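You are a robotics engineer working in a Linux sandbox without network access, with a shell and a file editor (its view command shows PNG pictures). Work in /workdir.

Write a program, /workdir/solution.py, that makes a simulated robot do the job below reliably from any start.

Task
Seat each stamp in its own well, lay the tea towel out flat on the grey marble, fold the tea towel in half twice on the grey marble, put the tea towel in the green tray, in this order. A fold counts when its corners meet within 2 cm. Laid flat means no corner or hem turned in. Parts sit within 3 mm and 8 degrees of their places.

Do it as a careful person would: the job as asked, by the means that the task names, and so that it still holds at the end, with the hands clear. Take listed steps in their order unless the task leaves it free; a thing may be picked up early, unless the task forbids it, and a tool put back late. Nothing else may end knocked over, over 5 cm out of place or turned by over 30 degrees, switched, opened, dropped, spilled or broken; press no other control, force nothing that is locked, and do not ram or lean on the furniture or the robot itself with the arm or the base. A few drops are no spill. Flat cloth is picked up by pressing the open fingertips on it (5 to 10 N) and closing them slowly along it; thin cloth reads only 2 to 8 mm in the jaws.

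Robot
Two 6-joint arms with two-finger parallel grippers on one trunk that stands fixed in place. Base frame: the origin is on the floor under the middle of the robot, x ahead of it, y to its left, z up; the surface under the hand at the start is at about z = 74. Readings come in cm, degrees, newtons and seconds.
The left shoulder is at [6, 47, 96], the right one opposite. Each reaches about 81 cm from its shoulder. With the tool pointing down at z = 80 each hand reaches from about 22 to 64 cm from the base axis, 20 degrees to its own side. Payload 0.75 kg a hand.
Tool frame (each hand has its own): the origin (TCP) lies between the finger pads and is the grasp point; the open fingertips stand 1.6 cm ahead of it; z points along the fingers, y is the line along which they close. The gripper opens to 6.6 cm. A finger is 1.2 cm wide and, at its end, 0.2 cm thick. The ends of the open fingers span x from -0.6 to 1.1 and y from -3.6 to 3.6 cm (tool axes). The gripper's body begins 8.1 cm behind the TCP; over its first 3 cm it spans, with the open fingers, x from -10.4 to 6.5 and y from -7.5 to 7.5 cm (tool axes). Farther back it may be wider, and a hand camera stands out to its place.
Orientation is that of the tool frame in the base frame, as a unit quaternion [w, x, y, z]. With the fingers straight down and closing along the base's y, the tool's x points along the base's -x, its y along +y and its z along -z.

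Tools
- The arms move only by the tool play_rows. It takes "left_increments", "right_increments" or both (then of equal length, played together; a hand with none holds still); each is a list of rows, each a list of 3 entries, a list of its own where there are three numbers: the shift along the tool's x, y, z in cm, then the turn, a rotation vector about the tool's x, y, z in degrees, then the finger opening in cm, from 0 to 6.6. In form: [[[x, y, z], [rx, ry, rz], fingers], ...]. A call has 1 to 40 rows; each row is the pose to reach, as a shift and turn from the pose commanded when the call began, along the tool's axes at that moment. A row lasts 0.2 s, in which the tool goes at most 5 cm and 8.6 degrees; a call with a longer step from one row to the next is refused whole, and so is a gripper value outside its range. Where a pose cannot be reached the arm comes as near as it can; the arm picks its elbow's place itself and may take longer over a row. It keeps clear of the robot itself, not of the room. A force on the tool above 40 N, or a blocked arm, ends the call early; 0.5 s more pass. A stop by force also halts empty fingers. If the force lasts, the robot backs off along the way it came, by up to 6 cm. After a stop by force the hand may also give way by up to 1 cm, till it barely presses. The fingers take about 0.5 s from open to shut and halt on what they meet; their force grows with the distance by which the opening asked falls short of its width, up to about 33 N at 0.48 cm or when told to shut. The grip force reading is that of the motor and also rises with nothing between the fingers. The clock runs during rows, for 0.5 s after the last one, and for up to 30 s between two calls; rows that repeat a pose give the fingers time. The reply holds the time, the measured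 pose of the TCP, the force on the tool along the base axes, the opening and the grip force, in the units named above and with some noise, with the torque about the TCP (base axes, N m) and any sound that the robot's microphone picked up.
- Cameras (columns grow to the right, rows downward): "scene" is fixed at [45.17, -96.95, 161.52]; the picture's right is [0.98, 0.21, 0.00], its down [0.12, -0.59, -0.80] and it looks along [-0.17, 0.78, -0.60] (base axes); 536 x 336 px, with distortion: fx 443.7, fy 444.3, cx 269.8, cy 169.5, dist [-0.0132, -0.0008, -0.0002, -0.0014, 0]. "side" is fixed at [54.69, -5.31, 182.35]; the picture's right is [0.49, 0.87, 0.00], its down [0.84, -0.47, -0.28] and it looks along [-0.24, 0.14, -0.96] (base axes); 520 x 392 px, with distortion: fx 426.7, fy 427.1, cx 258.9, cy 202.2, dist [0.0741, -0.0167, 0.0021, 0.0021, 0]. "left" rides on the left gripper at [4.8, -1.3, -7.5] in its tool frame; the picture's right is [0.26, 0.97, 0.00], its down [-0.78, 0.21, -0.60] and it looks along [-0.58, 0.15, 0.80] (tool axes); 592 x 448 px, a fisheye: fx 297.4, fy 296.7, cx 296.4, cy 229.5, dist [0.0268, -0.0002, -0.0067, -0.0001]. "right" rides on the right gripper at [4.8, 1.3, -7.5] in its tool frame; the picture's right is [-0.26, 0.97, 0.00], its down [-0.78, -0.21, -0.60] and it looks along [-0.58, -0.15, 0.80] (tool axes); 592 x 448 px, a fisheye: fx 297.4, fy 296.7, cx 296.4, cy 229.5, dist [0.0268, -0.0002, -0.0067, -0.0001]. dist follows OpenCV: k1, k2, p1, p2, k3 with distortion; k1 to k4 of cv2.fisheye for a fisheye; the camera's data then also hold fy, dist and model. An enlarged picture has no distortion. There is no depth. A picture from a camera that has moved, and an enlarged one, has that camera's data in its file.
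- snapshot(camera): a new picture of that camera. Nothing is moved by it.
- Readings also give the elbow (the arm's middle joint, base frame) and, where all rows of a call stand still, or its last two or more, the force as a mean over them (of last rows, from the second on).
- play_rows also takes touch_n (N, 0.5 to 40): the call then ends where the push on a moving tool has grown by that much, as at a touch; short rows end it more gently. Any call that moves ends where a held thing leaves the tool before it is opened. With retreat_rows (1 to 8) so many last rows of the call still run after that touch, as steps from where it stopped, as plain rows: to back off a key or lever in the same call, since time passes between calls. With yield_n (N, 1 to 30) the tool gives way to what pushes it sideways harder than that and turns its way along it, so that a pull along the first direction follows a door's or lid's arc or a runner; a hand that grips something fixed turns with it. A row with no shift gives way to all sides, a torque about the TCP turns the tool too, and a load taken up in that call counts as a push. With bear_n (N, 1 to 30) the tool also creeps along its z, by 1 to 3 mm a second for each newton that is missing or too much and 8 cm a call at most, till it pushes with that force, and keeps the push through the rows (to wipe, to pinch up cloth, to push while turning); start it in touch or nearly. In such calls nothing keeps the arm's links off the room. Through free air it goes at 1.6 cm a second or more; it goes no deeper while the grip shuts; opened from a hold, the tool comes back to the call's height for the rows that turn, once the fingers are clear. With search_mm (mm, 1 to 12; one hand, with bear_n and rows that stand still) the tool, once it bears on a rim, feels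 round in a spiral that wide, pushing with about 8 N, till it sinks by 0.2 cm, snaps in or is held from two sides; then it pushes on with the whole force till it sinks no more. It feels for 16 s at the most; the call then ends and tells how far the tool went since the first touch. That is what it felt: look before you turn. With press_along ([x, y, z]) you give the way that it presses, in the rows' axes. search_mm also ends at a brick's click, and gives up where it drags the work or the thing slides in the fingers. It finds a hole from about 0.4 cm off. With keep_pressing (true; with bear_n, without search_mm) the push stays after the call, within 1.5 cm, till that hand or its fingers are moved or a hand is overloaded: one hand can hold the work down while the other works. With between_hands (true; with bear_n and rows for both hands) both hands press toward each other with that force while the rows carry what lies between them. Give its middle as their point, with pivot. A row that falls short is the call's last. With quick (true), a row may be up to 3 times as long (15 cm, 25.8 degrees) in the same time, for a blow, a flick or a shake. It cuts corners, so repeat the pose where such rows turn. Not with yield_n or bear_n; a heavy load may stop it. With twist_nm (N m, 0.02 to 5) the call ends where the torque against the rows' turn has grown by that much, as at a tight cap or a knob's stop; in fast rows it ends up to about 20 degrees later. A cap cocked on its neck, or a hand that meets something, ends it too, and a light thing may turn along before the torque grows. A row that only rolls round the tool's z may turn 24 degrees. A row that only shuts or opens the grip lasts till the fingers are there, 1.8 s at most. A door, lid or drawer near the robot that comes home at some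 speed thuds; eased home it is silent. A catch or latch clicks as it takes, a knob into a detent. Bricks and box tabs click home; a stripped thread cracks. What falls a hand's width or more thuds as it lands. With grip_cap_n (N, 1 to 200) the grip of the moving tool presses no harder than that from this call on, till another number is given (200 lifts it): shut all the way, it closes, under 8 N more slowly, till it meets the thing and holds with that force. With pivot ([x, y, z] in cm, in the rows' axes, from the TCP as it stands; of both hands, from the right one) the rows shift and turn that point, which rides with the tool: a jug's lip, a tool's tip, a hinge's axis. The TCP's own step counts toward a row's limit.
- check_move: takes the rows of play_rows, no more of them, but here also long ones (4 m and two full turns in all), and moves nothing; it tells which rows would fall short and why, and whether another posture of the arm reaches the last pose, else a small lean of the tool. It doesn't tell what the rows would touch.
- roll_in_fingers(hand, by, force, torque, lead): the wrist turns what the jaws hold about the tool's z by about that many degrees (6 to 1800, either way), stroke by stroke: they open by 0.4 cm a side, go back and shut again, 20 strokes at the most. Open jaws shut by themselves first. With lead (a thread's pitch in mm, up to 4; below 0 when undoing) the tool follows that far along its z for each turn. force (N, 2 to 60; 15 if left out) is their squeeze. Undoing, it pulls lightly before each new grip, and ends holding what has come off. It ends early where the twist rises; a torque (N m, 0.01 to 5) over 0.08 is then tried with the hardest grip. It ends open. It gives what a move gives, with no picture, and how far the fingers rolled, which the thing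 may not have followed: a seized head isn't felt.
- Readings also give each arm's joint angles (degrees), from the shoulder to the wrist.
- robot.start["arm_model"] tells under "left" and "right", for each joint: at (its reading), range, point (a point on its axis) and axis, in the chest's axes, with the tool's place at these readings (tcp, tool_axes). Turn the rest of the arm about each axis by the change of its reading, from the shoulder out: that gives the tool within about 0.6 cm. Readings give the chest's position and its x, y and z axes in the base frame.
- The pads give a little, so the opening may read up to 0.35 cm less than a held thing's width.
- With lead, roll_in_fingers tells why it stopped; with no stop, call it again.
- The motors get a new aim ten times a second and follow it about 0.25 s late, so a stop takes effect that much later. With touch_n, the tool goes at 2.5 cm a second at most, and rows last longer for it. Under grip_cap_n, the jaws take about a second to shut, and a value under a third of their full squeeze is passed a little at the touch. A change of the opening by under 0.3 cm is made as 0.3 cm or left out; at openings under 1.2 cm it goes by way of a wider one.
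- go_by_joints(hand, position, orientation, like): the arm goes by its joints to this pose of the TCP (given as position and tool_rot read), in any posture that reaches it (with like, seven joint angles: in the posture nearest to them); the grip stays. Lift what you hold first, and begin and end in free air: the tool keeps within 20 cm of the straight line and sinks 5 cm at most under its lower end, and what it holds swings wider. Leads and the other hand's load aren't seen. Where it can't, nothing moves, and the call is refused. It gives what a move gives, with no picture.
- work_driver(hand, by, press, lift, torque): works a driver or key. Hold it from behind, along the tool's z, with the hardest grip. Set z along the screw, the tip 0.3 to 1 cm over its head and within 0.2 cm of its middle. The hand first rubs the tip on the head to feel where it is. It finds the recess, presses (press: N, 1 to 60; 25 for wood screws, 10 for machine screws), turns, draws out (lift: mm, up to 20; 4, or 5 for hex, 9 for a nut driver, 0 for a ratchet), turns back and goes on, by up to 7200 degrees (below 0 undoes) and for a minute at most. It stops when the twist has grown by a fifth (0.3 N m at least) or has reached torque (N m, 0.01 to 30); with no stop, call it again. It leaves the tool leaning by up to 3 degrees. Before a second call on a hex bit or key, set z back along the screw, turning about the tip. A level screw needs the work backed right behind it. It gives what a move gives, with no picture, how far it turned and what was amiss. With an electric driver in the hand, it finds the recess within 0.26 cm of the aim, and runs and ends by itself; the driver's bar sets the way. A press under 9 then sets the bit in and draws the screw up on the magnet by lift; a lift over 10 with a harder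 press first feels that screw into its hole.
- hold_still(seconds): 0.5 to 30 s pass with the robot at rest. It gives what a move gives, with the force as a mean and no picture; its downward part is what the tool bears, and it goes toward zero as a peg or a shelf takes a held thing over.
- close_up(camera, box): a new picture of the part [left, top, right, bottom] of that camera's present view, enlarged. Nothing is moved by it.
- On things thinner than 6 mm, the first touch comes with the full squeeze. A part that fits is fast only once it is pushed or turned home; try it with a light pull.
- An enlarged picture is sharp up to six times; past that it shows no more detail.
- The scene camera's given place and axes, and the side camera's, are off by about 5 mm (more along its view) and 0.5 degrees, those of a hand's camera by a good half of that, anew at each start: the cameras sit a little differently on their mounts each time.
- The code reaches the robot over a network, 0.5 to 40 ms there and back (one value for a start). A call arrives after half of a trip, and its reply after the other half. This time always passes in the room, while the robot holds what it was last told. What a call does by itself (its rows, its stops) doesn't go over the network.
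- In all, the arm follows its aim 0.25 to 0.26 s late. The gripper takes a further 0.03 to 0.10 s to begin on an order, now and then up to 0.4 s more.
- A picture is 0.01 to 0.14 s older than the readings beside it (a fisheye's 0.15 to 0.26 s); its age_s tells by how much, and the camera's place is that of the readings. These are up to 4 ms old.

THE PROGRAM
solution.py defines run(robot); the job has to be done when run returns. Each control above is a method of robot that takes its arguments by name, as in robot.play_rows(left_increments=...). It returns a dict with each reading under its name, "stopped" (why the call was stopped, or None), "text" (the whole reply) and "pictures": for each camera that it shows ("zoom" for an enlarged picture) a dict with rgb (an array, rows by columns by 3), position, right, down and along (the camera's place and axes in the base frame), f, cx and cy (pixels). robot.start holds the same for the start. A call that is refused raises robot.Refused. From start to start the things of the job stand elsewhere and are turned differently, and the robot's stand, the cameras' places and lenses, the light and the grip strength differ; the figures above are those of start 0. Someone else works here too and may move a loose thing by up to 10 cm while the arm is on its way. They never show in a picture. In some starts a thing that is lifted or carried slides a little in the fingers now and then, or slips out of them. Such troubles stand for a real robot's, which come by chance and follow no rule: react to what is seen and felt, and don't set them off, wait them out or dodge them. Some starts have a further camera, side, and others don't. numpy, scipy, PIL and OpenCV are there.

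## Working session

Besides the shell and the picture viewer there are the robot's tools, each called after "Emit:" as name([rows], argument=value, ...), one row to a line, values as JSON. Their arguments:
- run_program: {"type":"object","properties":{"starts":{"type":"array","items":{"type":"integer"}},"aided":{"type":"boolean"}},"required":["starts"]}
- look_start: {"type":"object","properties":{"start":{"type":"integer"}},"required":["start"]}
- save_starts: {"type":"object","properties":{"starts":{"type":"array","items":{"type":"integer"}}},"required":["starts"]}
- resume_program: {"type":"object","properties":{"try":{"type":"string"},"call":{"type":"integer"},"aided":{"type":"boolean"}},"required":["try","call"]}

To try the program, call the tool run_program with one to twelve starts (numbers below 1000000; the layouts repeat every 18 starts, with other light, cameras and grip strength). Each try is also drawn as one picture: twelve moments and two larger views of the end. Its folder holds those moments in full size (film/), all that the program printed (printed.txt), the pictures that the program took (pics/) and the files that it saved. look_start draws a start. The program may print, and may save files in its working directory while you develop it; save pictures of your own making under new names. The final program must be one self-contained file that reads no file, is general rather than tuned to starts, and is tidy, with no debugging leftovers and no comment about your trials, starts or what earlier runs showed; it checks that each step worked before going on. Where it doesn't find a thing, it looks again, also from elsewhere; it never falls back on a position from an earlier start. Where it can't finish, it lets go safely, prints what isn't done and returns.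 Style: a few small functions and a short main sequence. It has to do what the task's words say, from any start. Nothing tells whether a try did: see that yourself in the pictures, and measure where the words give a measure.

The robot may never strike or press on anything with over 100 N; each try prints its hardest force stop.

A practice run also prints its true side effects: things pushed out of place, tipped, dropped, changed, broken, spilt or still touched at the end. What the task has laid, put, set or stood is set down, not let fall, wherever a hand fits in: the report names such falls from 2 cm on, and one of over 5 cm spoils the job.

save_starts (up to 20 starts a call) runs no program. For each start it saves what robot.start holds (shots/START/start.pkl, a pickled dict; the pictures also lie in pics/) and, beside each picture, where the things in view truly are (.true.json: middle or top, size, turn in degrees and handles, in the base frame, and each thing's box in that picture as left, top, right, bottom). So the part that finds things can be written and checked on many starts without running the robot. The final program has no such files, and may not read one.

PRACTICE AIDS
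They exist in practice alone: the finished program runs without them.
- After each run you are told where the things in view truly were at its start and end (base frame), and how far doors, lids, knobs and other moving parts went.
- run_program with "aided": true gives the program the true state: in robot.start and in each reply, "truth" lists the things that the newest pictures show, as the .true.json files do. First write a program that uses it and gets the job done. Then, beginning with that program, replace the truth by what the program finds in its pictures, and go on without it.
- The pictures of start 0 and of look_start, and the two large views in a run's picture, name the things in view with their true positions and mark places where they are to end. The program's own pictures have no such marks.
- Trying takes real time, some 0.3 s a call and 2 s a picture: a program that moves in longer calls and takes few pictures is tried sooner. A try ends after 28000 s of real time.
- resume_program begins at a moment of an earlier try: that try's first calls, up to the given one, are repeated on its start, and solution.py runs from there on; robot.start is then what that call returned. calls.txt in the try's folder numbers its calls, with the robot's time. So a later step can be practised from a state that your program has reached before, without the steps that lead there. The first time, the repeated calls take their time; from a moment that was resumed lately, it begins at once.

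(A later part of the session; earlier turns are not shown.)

```bash
cd /workdir; cat dev/src/e_cloth.py
```

```text
# ---------------------------------------------------------------- handling cloth

TIPS = vec(0.25, 0, FINGERTIP)
INWARD = {"left": -90, "right": 90}
INSET = 1.2
OVER_BODY = 11
BLUE_LENGTH = LENGTH - WHITE_STRIPE
SPAN = BLUE_LENGTH - 2 * INSET


def box(middle, half):
    return np.array([at(middle + np.multiply(half, signs), TABLE) for signs in itertools.product((-1, 0, 1), repeat=2)])


def out_of_view(arms, hand, pose, points):
    """By how many pixels points would lie outside of the picture or behind the fingertips, with the tool at this pose."""
    camera = carried(arms.camera(hand), arms.pose(hand), pose)
    tips = project(camera, pose[0] + pose[1].apply([[1.1, -3.3, FINGERTIP], [1.1, 3.3, FINGERTIP]]))
    spots = project(camera, points)
    return max(0, -3 * spots.min(), (spots[:, 1] - np.polyval(np.polyfit(*tips.T, 1), spots[:, 0])).max())


def overlook(arms, hand, points, yaw=0):
    """A picture of these points, from as low and as nearly overhead as will show them best."""
    centre, yaw, views = points.mean(0)[:2], yaw + 15 * SIGN[hand], []
    for height, back in itertools.product(range(87, 130, 5), range(-2, 24, 3)):
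        place = at(centre - back * way(yaw) - max(height - 93, 0) / 2.5 * way(heading(hand, centre)), height)
        turn = upright(hand, place, yaw)
        if room(hand, place, turn) >= 5 and place[0] > 10:
            views.append((out_of_view(arms, hand, (place, turn), points), place, turn))
            if views[-1][0] == 0:
                break
    if not views:
        raise Trouble("there is no place to look from")
    arms.fingers(hand, OPEN)
    arms.jump(hand, *min(views, key=lambda view: view[0])[1:])
    return arms.look(hand, points)


def find_tray(arms, near):
    for offset in ((0, 0), (0, 0), (0, 14), (0, -16), (0, -32)):
        seen = see_tray(overlook(arms, "left", box(near + offset, TRAY / 2 + 3), -90))
        if seen and np.abs(seen[1] - TRAY).max() < 1.5:
            return seen[0], seen[2]
        near = seen[0] if seen else near
    raise Trouble("the green tray was not found")


class Site:
    """Where the marble and the tray are, and the stretch of marble that the tray leaves free."""

    def __init__(self, arms):
        arms.park("right")
        sightings = []
        for y in (15, 30, 0, -15):
            sightings.append(see_marble(overlook(arms, "left", box(vec(41, y), MARBLE / 2 + 2))))
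            self.marble, contrast = max(sightings, key=lambda seen: seen[1])
            if contrast > 0.12:
                break
        self.tray, self.tray_turn = find_tray(arms, self.marble + [0, 32])
        self.edge = self.marble[0] - MARBLE[0] / 2 - 2
        self.low = self.marble[1] - MARBLE[1] / 2
        rim = placed(box(vec(0, 0), TRAY / 2 - [1, 0]), np.r_[self.tray, 0, self.tray_turn, 0, 0])[:, 1].min()
        self.middle = min(self.low + LENGTH / 2 + 1.3, (self.low + rim) / 2)

    def off_tray(self, places):
        """How far outside of the tray's rim places are."""
        return (np.abs((places - self.tray) @ np.transpose([way(self.tray_turn), way(self.tray_turn + 90)])) - TRAY / 2).max(-1)

    def is_open(self, spot):
        """Whether the fingers can come down on the worktop here."""
        return spot[0] > self.edge + 5.6 and spot[1] > self.low + 0.3 and self.off_tray(spot) > 1


def survey(arms, site):
    """The towel as it lies on the marble."""
    if not holds_cloth(arms, "right"):
        arms.park("right")
    pictures = [overlook(arms, "left", box(site.marble + [side * 10.5, 0], (10.5, MARBLE[1] / 2 + 1))) for side in (-1, 1)]
    return Towel(pictures, site.marble - MARBLE / 2 - [6, 2], site.marble + MARBLE / 2 + 6)


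def tips_at(hand, point, yaw=None, lean=0):
    """The stop of a path that has the fingertips at a point."""
    turn = upright(hand, point + [0, 0, FINGERTIP], yaw, lean)
    return point - turn.apply(TIPS), turn, None


def tips_of(pose):
    return pose[0] + pose[1].apply(TIPS)


def yaw_of(turn):
    """The yaw that a tool would have if it were set upright."""
    x, y, _, _ = turn.as_quat()
    return wrap(2 * np.degrees(np.arctan2(-x, y)))


def lean_of(arms, hand):
    return np.degrees(np.arccos(min(-arms.goal(hand)[1].apply([0, 0, 1])[2], 1)))


def carry(arms, paths, step=2.0):
    """Follow paths with cloth in the hands."""
    if not arms.follow(paths, step):
        raise Trouble("the arms were held up")
    if not all(holds_cloth(arms, hand) for hand in paths):
        raise Trouble("the towel slipped out of the fingers")


def holds_cloth(arms, hand):
    return arms.grip[hand] == 0 and arms.gap(hand) > 0.07


def pinch_turn(hand, spot, yaw, towards, least=0, most=34):
    """The most upright turn, leaning toward one of these bearings, with which the fingertips reach a spot."""
    turns = (tool(yaw, lean, toward) for lean in np.arange(least, most + 1, 2) for toward in towards)
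    return next((turn for turn in turns if room(hand, at(spot, TABLE) - turn.apply(TIPS), turn) >= 4), None)


def pinch(arms, hand, spot, turn, width, force=6, astride=0):
    """Press the open fingertips on the cloth and close them along it. Unless they are to stand astride something
    so many cm high, they come down shut and open at the bottom, which pushes overhanging folds aside."""
    point = at(spot - 0.3 * way(heading(hand, spot)), TABLE + 0.6 + astride) - turn.apply(TIPS)
    over = point + [0, 0, 5]
    high = at(over, max(arms.goal(hand)[0][2], over[2]))
    arms.follow({hand: [(high, upright(hand, high, yaw_of(turn)), width if astride else 0.6), (over, turn, None)]})
    if not arms.sink(hand, point, 1.3 + astride):
        raise Trouble("the fingers met something beside the towel")
    arms.fingers(hand, width, width)
    press = dict(bear_n=force, press_along=turn.inv().apply([0, 0, -1]).tolist())
    arms.fingers(hand, *[width] * 5, **press)
    for _ in range(3):
        if arms.fingers(hand, arms.gap(hand) * 2 / 3, arms.gap(hand) / 3, 0, 0, **press):
            break
    arms.grip[hand] = 0


def lift(arms, hand, by=3):
    """Raise the pinched cloth a little. False if the hand comes up empty."""
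    arms.shift(hand, vec(0, 0, by), step=1)
    for either in HANDS:
        arms.recover_aim(either)
    return holds_cloth(arms, hand)


def let_go(arms, *hands, ahead=(0, 0)):
    """Open the fingers and draw them off the cloth, over the edge that they held."""
    def stop(hand, by, lean):
        return tips_at(hand, tips_of(arms.goal(hand)) + by, yaw_of(arms.goal(hand)[1]), lean)[:2]
    arms.follow({hand: [(None, None, 2.0)] * 3 + [(*stop(hand, at(ahead, 1.2), lean_of(arms, hand)), None)] for hand in hands}, step=0.8)
    arms.follow({hand: [(*stop(hand, vec(0, -3 * SIGN[hand], 8), 10), OPEN)] for hand in hands})


def set_down(arms, site):
    """Lower whatever the hands still hold onto the marble, and open them."""
    holding = [hand for hand in HANDS if holds_cloth(arms, hand)]
    for hand in HANDS:
        if hand not in holding:
            arms.follow({hand: [(None, None, 3.0), (at(arms.goal(hand)[0], max(arms.goal(hand)[0][2], 88)), None, OPEN)]})
            arms.park(hand)
    if holding:
        places = {"left": vec(38, site.middle + 8), "right": vec(34, site.low + 10)}
        arms.follow({hand: [tips_at(hand, at(places[hand], z), INWARD[hand]) for z in (100, TABLE + 5)] for hand in holding})
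        let_go(arms, *holding)


# ---------------------------------------------------------------- spreading the towel

def long_hem_grip(corner, width, inward=0):
    """Spot and yaw for fingers that close across the long hem at a corner."""
    return corner.place + (INSET + inward) * corner.along + (width / 2 - 0.5 + inward) * corner.across, bearing(corner.along)


def short_hem_grip(corner, width):
    """The same across the short hem, which needs only a narrow strip to lie free."""
    return corner.place + (width / 2 - 0.7) * corner.along + 0.95 * corner.across, bearing(corner.across) - 10


def inner_grip(corner, width):
    """A grip so far inside of a corner that it leaves no crease in the hems."""
    return long_hem_grip(corner, width, 2.2)


def reach_for(site, hand, spot, yaw):
    """Spot and turn for a pinch; None if that is out of reach."""
    yaw = heading(hand, spot) + np.clip(wrap(yaw - heading(hand, spot)), -167, 167)
    turn = pinch_turn(hand, spot, yaw, [yaw, yaw + 180])
    return (spot, turn) if turn is not None and site.is_open(spot) else None


def take_corner(arms, site, hand, near, reach, suits, grip=long_hem_grip):
    """Pick up the best corner that a close look shows within some cm of a place; gives it, or None."""
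    for width in (3.4, 4.2, 5.0):
        for _ in range(3):
            picture = view_from_above(arms, hand, near, 89 + reach / 2, 0, box(near, reach + 6))
            corners = [c for c in Towel([picture], near - reach - 8, near + reach + 8).corners()
                       if c.score > 0.4 and norm(c.place - near) < reach and suits(c) and reach_for(site, hand, *grip(c, width))]
            if not corners:
                return None
            corner, centred = corners[0], norm(corners[0].place - near) < 4
            near, reach = corner.place, 5
            if centred:
                break
        pinch(arms, hand, *reach_for(site, hand, *grip(corner, width)), width, force=2 * width)
        if lift(arms, hand) and arms.gap(hand) > 0.14:
            return corner
        arms.fingers(hand, OPEN)
    return None


def take_first_corner(arms, site, towel):
    """Pick the towel up with the left hand by a corner from which the short hem runs to the left of the long one."""
    def suits(corner):
        return corner.score > 0.5 and corner.sense > 0
    places = [towel.outline[site.off_tray(towel.outline).argmax()]] + [corner.place for corner in towel.corners() if suits(corner)]
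    places = [place for place in places if norm(place - SHOULDER["left"][:2]) < 70][:3]
    return any(take_corner(arms, site, "left", place, 7, suits, short_hem_grip) for place in places)


def take_fold(arms, site, towel):
    """Pinch the towel with the left hand as near to the tray as the fingers have room."""
    inner = towel.points[cv2.erode(np.uint8(towel.shape), disc(2)) > 0][::7, :2]
    for spot in inner[np.argsort(site.off_tray(inner))]:
        grip = site.off_tray(spot) > 3 and reach_for(site, "left", spot, heading("left", spot))
        if grip:
            view_from_above(arms, "left", spot, 90)
            pinch(arms, "left", *grip, 5.5, force=10, astride=1.4)
            return lift(arms, "left")
    return False


def trail(arms, site, spin):
    """The left hand lets the towel hang, and draws its lower end up over the worktop's edge; gives about where that end lies."""
    start = vec(site.edge - 2.5, np.clip(site.low + 3, -8, -2))
    here, turn = arms.goal("left")
    before = wrap(yaw_of(turn) - heading("left", here))

    def held(place, z, share=1):
        return tips_at("left", at(place, TABLE + z), heading("left", place) + before + share * (spin - before))
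    arms.park("right")
    rise = [held(here, z, 0) for z in (22, 40) if TABLE + z > here[2]]
    carry(arms, {"left": rise + [held(start + [out, 0], 54, share) for out, share in ((12, 0), (5, 0.5), (0, 1))]}, step=3)
    arms.wait(1)
    carry(arms, {"left": [held(start + offset, z) for offset, z in (((0, 0), 45), ((12, 5.6), 42), ((34.5, 28), 31))]})
    return start + [13, 10]


def shake_out(arms, site, towel):
    """Lift the heap straight up by any fold, and lay it down trailing, which brings out a corner."""
    if not take_fold(arms, site, towel):
        raise Trouble("the towel could not be picked up")
    trail(arms, site, 0)
    carry(arms, {"left": [tips_at("left", vec(48, site.middle + 6, TABLE + 4), INWARD["left"])]})
    let_go(arms, "left")


def take_far_corner(arms, site):
    """The right hand takes the corner that trails farthest behind the left hand, whichever face it shows."""
    def suits(corner):
        chord = tips_of(arms.goal("left")) - at(corner.place, TABLE)
        return corner.score > least and norm(chord) > 40.5 and unit(corner.along + corner.across) @ unit(chord[:2]) > 0.7
    for spin, least in ((-42, 0.6), (5, 0.6), (-90, 0.5), (50, 0.4)):
        if take_corner(arms, site, "right", trail(arms, site, spin), 13, suits, inner_grip):
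            return
    raise Trouble("no trailing corner of the towel was found")


def stretch(arms, right, most, yaws):
    """Hang the towel between the hands and part them until it is taut; gives their distance then."""
    def apart(pose):
        return norm(tips_of(pose("left")) - tips_of(pose("right")))

    def halfway(hand):
        point, turn = arms.goal(hand)
        return tips_at(hand, at((point + ends[hand]) / 2, TABLE + 24), yaws[hand] + wrap(yaw_of(turn) - yaws[hand]) / 2)
    first = np.clip(apart(arms.pose) - 1, 26, most - 5)
    ends = {"right": right, "left": right + [0, first, 0]}
    carry(arms, {hand: [halfway(hand), tips_at(hand, ends[hand], yaws[hand])] for hand in HANDS})
    lags = []
    for span in np.linspace(first, most, int((most - first) / 1.4) + 2)[1:]:
        carry(arms, {"left": [tips_at("left", right + [0, span, 0], yaws["left"])], "right": [(None, None, None)]})
        lags.append(span - apart(arms.pose))
        if lags[-1] > min(lags) + 0.8:
            break
    return apart(arms.pose)


def over_edge(depth, reach):
    """Distances from the worktop's edge, and heights, that draw cloth hanging so deep up over that edge."""
    return [(4, depth + 3), (-4, depth + 2), (-4, max(depth - 3.5, OVER_BODY)), (3, max(depth - 6, OVER_BODY)), (reach - 10, 4.4), (reach, 1.4)]


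def lay(arms, site, right, most, path, yaws=INWARD, left_clear=0):
    """Stretch what the hands hold and lay it down, trailing, along distances from the worktop's edge and heights."""
    span = stretch(arms, vec(site.edge + np.clip(path[0][0], 8, 30), right, TABLE + 33), most, yaws) - 0.6
    carry(arms, {"right": [tips_at("right", vec(site.edge + x, right, TABLE + z), yaws["right"]) for x, z in path],
                 "left": [tips_at("left", vec(site.edge + x, right + span, TABLE + max(z, left_clear)), yaws["left"]) for x, z in path]})


def take_long_edge(arms, site):
    """Lay the towel down double along a diagonal; the left hand keeps its corner, and the right takes the tip of the upper flap."""
    take_far_corner(arms, site)
    lay(arms, site, site.low + 3, 45.5, over_edge(23.5, 33.5), {"left": -60, "right": 90}, left_clear=4)
    let_go(arms, "right")
    kept = tips_of(arms.goal("left"))[:2]
    tip = kept + 42 * way(-122)
    towel = Towel([overlook(arms, "right", box(tip + [9, 6], 16), 30)], tip - 12, tip + 28)
    if abs(towel.stripe_way(tip + 20 * way(35), way(-32), 5) @ way(-32)) < 0.8:
        raise Trouble("the wrong flap of the towel lies on top")
    if not take_corner(arms, site, "right", tip, 9, lambda corner: corner.sense < 0 and corner.along @ unit(kept - corner.place) > 0.85):
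        raise Trouble("no long edge of the towel lies free")


def long_edge(site, towel):
    """Two corners with a whole long edge between them, if the hands can reach them."""
    corners = [corner for corner in towel.corners() if corner.score > 0.6]
    edges = []
    for left, right in itertools.permutations(corners, 2):
        edge, chord = {"right": right, "left": left}, left.place - right.place
        if (abs(norm(chord) - BLUE_LENGTH) < 2.5 and chord[1] > 20 and min(right.along @ unit(chord), -left.along @ unit(chord)) > 0.9
                and right.sense != left.sense and all(reach_for(site, hand, *long_hem_grip(edge[hand], 3.4)) for hand in HANDS)):
            edges.append(edge)
    return max(edges, key=lambda edge: min(corner.score for corner in edge.values()), default=None)


def lay_flat(arms, site, outward, yaws):
    """Lay the towel down by the long edge that the hands hold, with the same face up as where they took it."""
    path = over_edge(26.5, 33.5) if outward else [(41, 30), (34, 25), (15.5, 8), (8.2, 1.5)]
    lay(arms, site, site.middle - LENGTH / 2 + INSET, SPAN + 0.3, path, yaws)
    let_go(arms, *HANDS, ahead=(2 if outward else -1.5, 0))


def open_further(arms, site, towel):
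    """Do what brings the towel nearer to lying flat."""
    edge = long_edge(site, towel)
    if edge:
        if not all(take_corner(arms, site, hand, corner.place, 4, lambda seen: seen.sense == corner.sense) for hand, corner in edge.items()):
            raise Trouble("the corners of the towel were not caught")
        lay_flat(arms, site, edge["right"].sense > 0, INWARD)
    elif site.off_tray(towel.places).min() > -0.5 and take_first_corner(arms, site, towel):
        take_long_edge(arms, site)
        lay_flat(arms, site, False, {"left": -10, "right": 90})
    else:
        shake_out(arms, site, towel)


def spread(arms, site):
    """Lay the towel out flat; gives how it then lies."""
    for _ in range(ROUNDS[0]):
        towel = survey(arms, site)
        if towel.misfit(BLUE_LENGTH, WIDTH) < 1.5:
            return towel
        try:
            open_further(arms, site, towel)
        except Trouble as trouble:
            print(f"{trouble}; starting anew")
            set_down(arms, site)
    towel = survey(arms, site)
    if towel.misfit(BLUE_LENGTH, WIDTH) < 1.6:
        return towel
    raise Trouble("the towel could not be laid flat")


ROUNDS = [2]
HOOK = [lambda tag: None]
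```

```bash
cd /workdir; cat dev/src/f_fold.py; cat solution.py; cat dev/ed.py; cat dev/build.py
```

```text
# ---------------------------------------------------------------- folding the towel

SCOOP_LEAN = 42


def in_reach(site, hand, spot, line):
    return spot[0] > site.edge + 6.5 and pinch_turn(hand, spot, line, [line], most=16) is not None


def take_end(arms, hand, spot, line, width, astride=0):
    """Pinch up a ridge at one end of a fold's line, and ease it off the marble."""
    turn = pinch_turn(hand, spot, line, [line], 8 * (hand == "right"))
    if turn is None:
        raise Trouble("the towel lies out of reach")
    arms.jump(hand, *tips_at(hand, at(spot + 1.5 * way(line) * -SIGN[hand], TABLE + 9), line, 12 * (hand == "right"))[:2])
    pinch(arms, hand, spot, turn, width, 7, astride)
    if not lift(arms, hand, by=1.2):
        raise Trouble("the fingers did not catch the towel")


def on_middle(towel, spot, outward, hem):
    """The place on the towel's middle line, beside the white stripe nearest to a spot, just inside the hem that lies outward."""
    outward = towel.stripe_way(spot, outward)
    side = way(bearing(outward) + 90)
    beside = side * np.sign(side @ hem) * WHITE_STRIPE / 2
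    spot = towel.end_of(spot, outward) - 2.2 * outward
    return towel.white_stripe(spot - beside, side) + beside


def close_view(arms, hand, spot):
    return Towel([view_from_above(arms, hand, spot, 88, 0, box(spot, 8))], spot - 10, spot + 10)


def middle_line(towel, hem):
    """For each hand its end of the line across the towel's middle, as measured from the left edge."""
    middle = towel.places.mean(0)
    across = towel.stripe_way(middle, [1, 0])
    along = way(bearing(across) + 90)
    middle = towel.end_of(middle, along) - BLUE_LENGTH / 2 * along
    return {hand: on_middle(towel, middle - SIGN[hand] * 12 * across, -SIGN[hand] * across, hem * along) for hand in HANDS}


def slide(arms, site, hand, end, pivot):
    """Press beside this hand's end of the line with shut fingers, and draw the towel round until the hand can pinch that end."""
    def line(place):
        return bearing((pivot - place) * SIGN[hand])
    places = [vec(max(end[0], site.edge + 7.5), end[1] - SIGN[hand] * by) for by in np.arange(0, 16, 0.5)]
    target = next((place for place in places if in_reach(site, hand, place + [0, 2 * SIGN[hand]], line(place))), places[-1])
    start, stop = (at(np.maximum(place - SIGN[hand] * 7 * way(line(place) + 90), [site.edge + 7, site.low + 2]), TABLE - 0.2)
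                   for place in (end, target))
    arms.park(OTHER[hand])
    arms.fingers(hand, 0)
    arms.jump(hand, *tips_at(hand, start + [0, 0, 10])[:2])
    arms.follow({hand: [tips_at(hand, point) for point in (start + [0, 0, 2], start, stop, stop + [0, 0, 3])]}, step=1.2)
    arms.follow({hand: [(*tips_at(hand, stop + [0, 0, 12])[:2], OPEN)]})


def bring_into_reach(arms, site, towel, hem):
    """Turn the flat towel as little as will let each hand reach its end of the middle line; gives these ends."""
    for _ in range(5):
        ends = middle_line(towel, hem)
        short = [hand for hand in HANDS if not in_reach(site, hand, ends[hand], bearing(ends["left"] - ends["right"]))]
        if not short:
            return ends
        slide(arms, site, short[-1], ends[short[-1]], ends[OTHER[short[-1]]])
        towel = survey(arms, site)
    raise Trouble("the towel could not be brought into reach")


def carry_line(arms, span, stages, lean=0):
    """Take the line between the hands through stages of its middle, its bearing and its height."""
    carry(arms, {hand: [tips_at(hand, at(middle - SIGN[hand] * span / 2 * way(line), TABLE + z), line, lean) for middle, line, z in stages]
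                 for hand in HANDS}, step=1.8)


def raise_line(arms, near, far, height, place, turned, lean):
    """Lift the towel by a line until it hangs double, and take that line to a place, turned to a bearing."""
    middle, line = (near + far) / 2, bearing(far - near)
    carry_line(arms, norm(far - near), [(middle, line, 6), (middle, line, height)])
    carry_line(arms, norm(far - near), [((middle + place) / 2, (line + turned) / 2, height), (place, turned, height)], lean)


def lay_outward(arms, site, near, far, depth, lane, reach):
    """Hang the doubled towel before the worktop, and draw it up over the edge until its fold is so far from that."""
    raise_line(arms, near, far, depth + 3.5, vec(site.edge + 10, lane), 90, 12)
    carry_line(arms, norm(far - near), [(vec(site.edge + x, lane), 90, z) for x, z in over_edge(depth, reach)], 12)
    let_go(arms, *HANDS, ahead=(2, 0))
    return vec(site.edge + reach - depth / 2 + 1, lane)


def lay_rightward(arms, site, near, far):
    """Lay the doubled towel down from the left, so that its fold faces the right hand."""
    span, end = norm(far - near), max(site.low + 2.5, -3)
    x, start = site.edge + 7 + span / 2, min(end + 27, 26.5)
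    raise_line(arms, near, far, 23, vec(x, start), 0, 0)
    carry_line(arms, span, [(vec(x, y), 0, z) for y, z in ((start - 1, 21.5), (start - 7.5, 18.3), (end + 4, 5), (end, 1.4))])
    let_go(arms, *HANDS, ahead=(0, -1.5))
    return vec(x, end + 10)


def see_folded(arms, site, near, size):
    arms.park("right")
    picture = overlook(arms, "left", box(near, np.divide(size, 2) + 2))
    return Towel([picture], np.maximum(near - 20, [0, site.low - 1]), near + 20, TABLE + 0.3)


def fold_across(arms, site, towel):
    """Bring the short edges of the flat towel together; gives how it then lies, and the way its fold faces."""
    hem = towel.hem_end()
    ends = bring_into_reach(arms, site, towel, hem)
    for hand in HANDS:
        across = ends["left"] - ends["right"]
        ends[hand] = on_middle(close_view(arms, hand, ends[hand]), ends[hand], -SIGN[hand] * across, hem * way(bearing(across) + 90))
        take_end(arms, hand, ends[hand], bearing(ends["left"] - ends["right"]), 3.4, 0.5)
    far, near = ends["left"], ends["right"]
    lane = max(site.low + WIDTH / 2 + 1.2, 3)
    if in_reach(site, "right", vec(site.edge + 7, lane + 1), 0):
        return see_folded(arms, site, lay_outward(arms, site, near, far, LENGTH / 2 - 1.2, lane, 26.5), (LENGTH / 2, WIDTH)), 0
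    return see_folded(arms, site, lay_rightward(arms, site, near, far), (WIDTH, LENGTH / 2)), -90


def fold_along(arms, site, half, facing):
    """Fold the doubled towel once more, square to its first fold, which faces along a bearing."""
    a, b, c, d = half.quadrilateral(facing + 90)
    crest, hems = sorted([(a + b) / 2, (c + d) / 2], key=lambda spot: -spot @ way(facing))
    ends = [crest + 1.6 * unit(hems - crest), hems + 1.4 * unit(crest - hems)]
    hands = HANDS if facing == 0 else HANDS[::-1]
    far, near = (ends[hands.index(hand)] for hand in HANDS)
    for hand, spot, astride in zip(hands, ends, (0.2, 0.5)):
        take_end(arms, hand, spot, bearing(far - near), 6.4, astride)
    lane = min(site.marble[1] - 3, 13)
    return see_folded(arms, site, lay_outward(arms, site, near, far, WIDTH / 2 - 2.5, lane, 17.5), (WIDTH / 2, LENGTH / 2))


def scooping(line, lean=SCOOP_LEAN):
    """The turn of the left hand that slants down toward a fold from along a bearing."""
    return tool(line - 90, lean, line + 180)


def scoop(arms, crest, line, depth, width=3.6):
    """Slide the lower finger of the slanting left hand under a fold, coming from along a bearing, and shut the fingers."""
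    turn = scooping(line)
    lower = turn.apply(TIPS + [0, width / 2, 0])
    path = [(at(crest + out * way(line), TABLE + z) - lower, turn, width) for out, z in ((2, 8), (2, 1.5), (1.2, 0.2), (-depth, 0.2))]
    arms.jump("left", *path[0][:2])
    arms.follow({"left": path[:2]})
    arms.follow({"left": path[2:]}, step=0.5)
    arms.follow({"left": [(arms.goal("left")[0] + share * 0.6 * turn.apply([0, width / 2, 0]), None, width * (1 - share))
                          for share in (0.25, 0.5, 0.75, 1, 1, 1)]})
    HOOK[0]("shut")
    return lift(arms, "left", by=2)


def put_in_tray(arms, site, packet):
    """Draw the folded towel by the middle of its last fold round toward the tray, and over the rim into it."""
    site.tray, site.tray_turn = find_tray(arms, site.tray)
    middle, _, _, across = packet.frame()
    crest, line, ahead = packet.end_of(middle, across), bearing(across), site.tray_turn + 90
    skew = next((skew for skew in range(0, 60, 5) if room(
        "left", at(crest + 2 * way(line + skew), TABLE + 2) - scooping(line + skew).apply(TIPS), scooping(line + skew)) > 8), 60)
    if not any(scoop(arms, crest, line + skew, depth) for depth in (1.0, 1.8, 2.6)):
        raise Trouble("the folded towel was not caught")
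    path = [(crest + [1.5, 2], 3, 12), (crest + [4, 8], 3, 42), (site.tray - 20 * way(ahead) + [2, 0], 4, ahead - 15),
            (site.tray - 10 * way(ahead), 7, ahead), (site.tray, 5, ahead), (site.tray + 6.3 * way(ahead), 2.2, ahead)]
    turns = [scooping(toward + skew, lean) for (_, _, toward), lean in zip(path, [SCOOP_LEAN] * 5 + [25])]
    carry(arms, {"left": [(at(place, TABLE + z) - turn.apply(TIPS), turn, None) for (place, z, _), turn in zip(path, turns)]}, 1.5)
    arms.follow({"left": [(None, None, 1.2)] * 3 + [(arms.goal("left")[0] - turns[-1].apply([0, 0, 6]), None, None)]}, step=1)
    return Towel([overlook(arms, "left", box(site.tray, TRAY / 2 + 1), -90)], site.tray - 18, site.tray + 18, TRAY_FLOOR + 0.3)
import sys; sys.path.insert(0,'/workdir/dev')
from dbg import *
def run(robot):
    a,cp=begin(robot); watch_cloth(); v=variant('r073')
    main.HOOK[0]=lambda tag:(show(a,tag,'left'),st(a,tag))
    main.ROUNDS[0]=2
    g=main.middle_line
    main.middle_line=lambda *k:(lambda r:(print('     middle line',r),r)[1])(g(*k))
    try:
        main.calibrate(a); site=main.Site(a); print('site',site.marble,site.tray,site.middle)
        towel=main.spread(a,site); checkpoint(a,'flat',site=site,seen=towel)
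        if a.read['time']>290: return
        half,facing=main.fold_across(a,site,towel); checkpoint(a,'half',site=site,seen=half,facing=facing)
        packet=main.fold_along(a,site,half,facing); checkpoint(a,'packet',site=site,seen=packet)
        main.put_in_tray(a,site,packet); st(a,'end'); tray(a)
    except (Trouble,robot.Refused) as e:
        print('FAILED',repr(e))
    except Exception:
        import traceback; print(traceback.format_exc())
def sub(f,a,b):
    s=open(f).read(); assert s.count(a)==1,(f,a,s.count(a)); open(f,'w').write(s.replace(a,b))
def between(f,a,b,new):
    s=open(f).read(); i=s.index(a); j=s.index(b,i) if b else len(s); open(f,'w').write(s[:i]+new+s[j:])
A,B,C,D,E,F,G=['dev/src/'+n+'.py' for n in('a_core','b_stampsee','c_stamps','d_clothsee','e_cloth','f_fold','g_run')]
import glob
open('/workdir/dev/main.py','w').write('\n\n'.join(open(f).read() for f in sorted(glob.glob('/workdir/dev/src/*.py'))))
```

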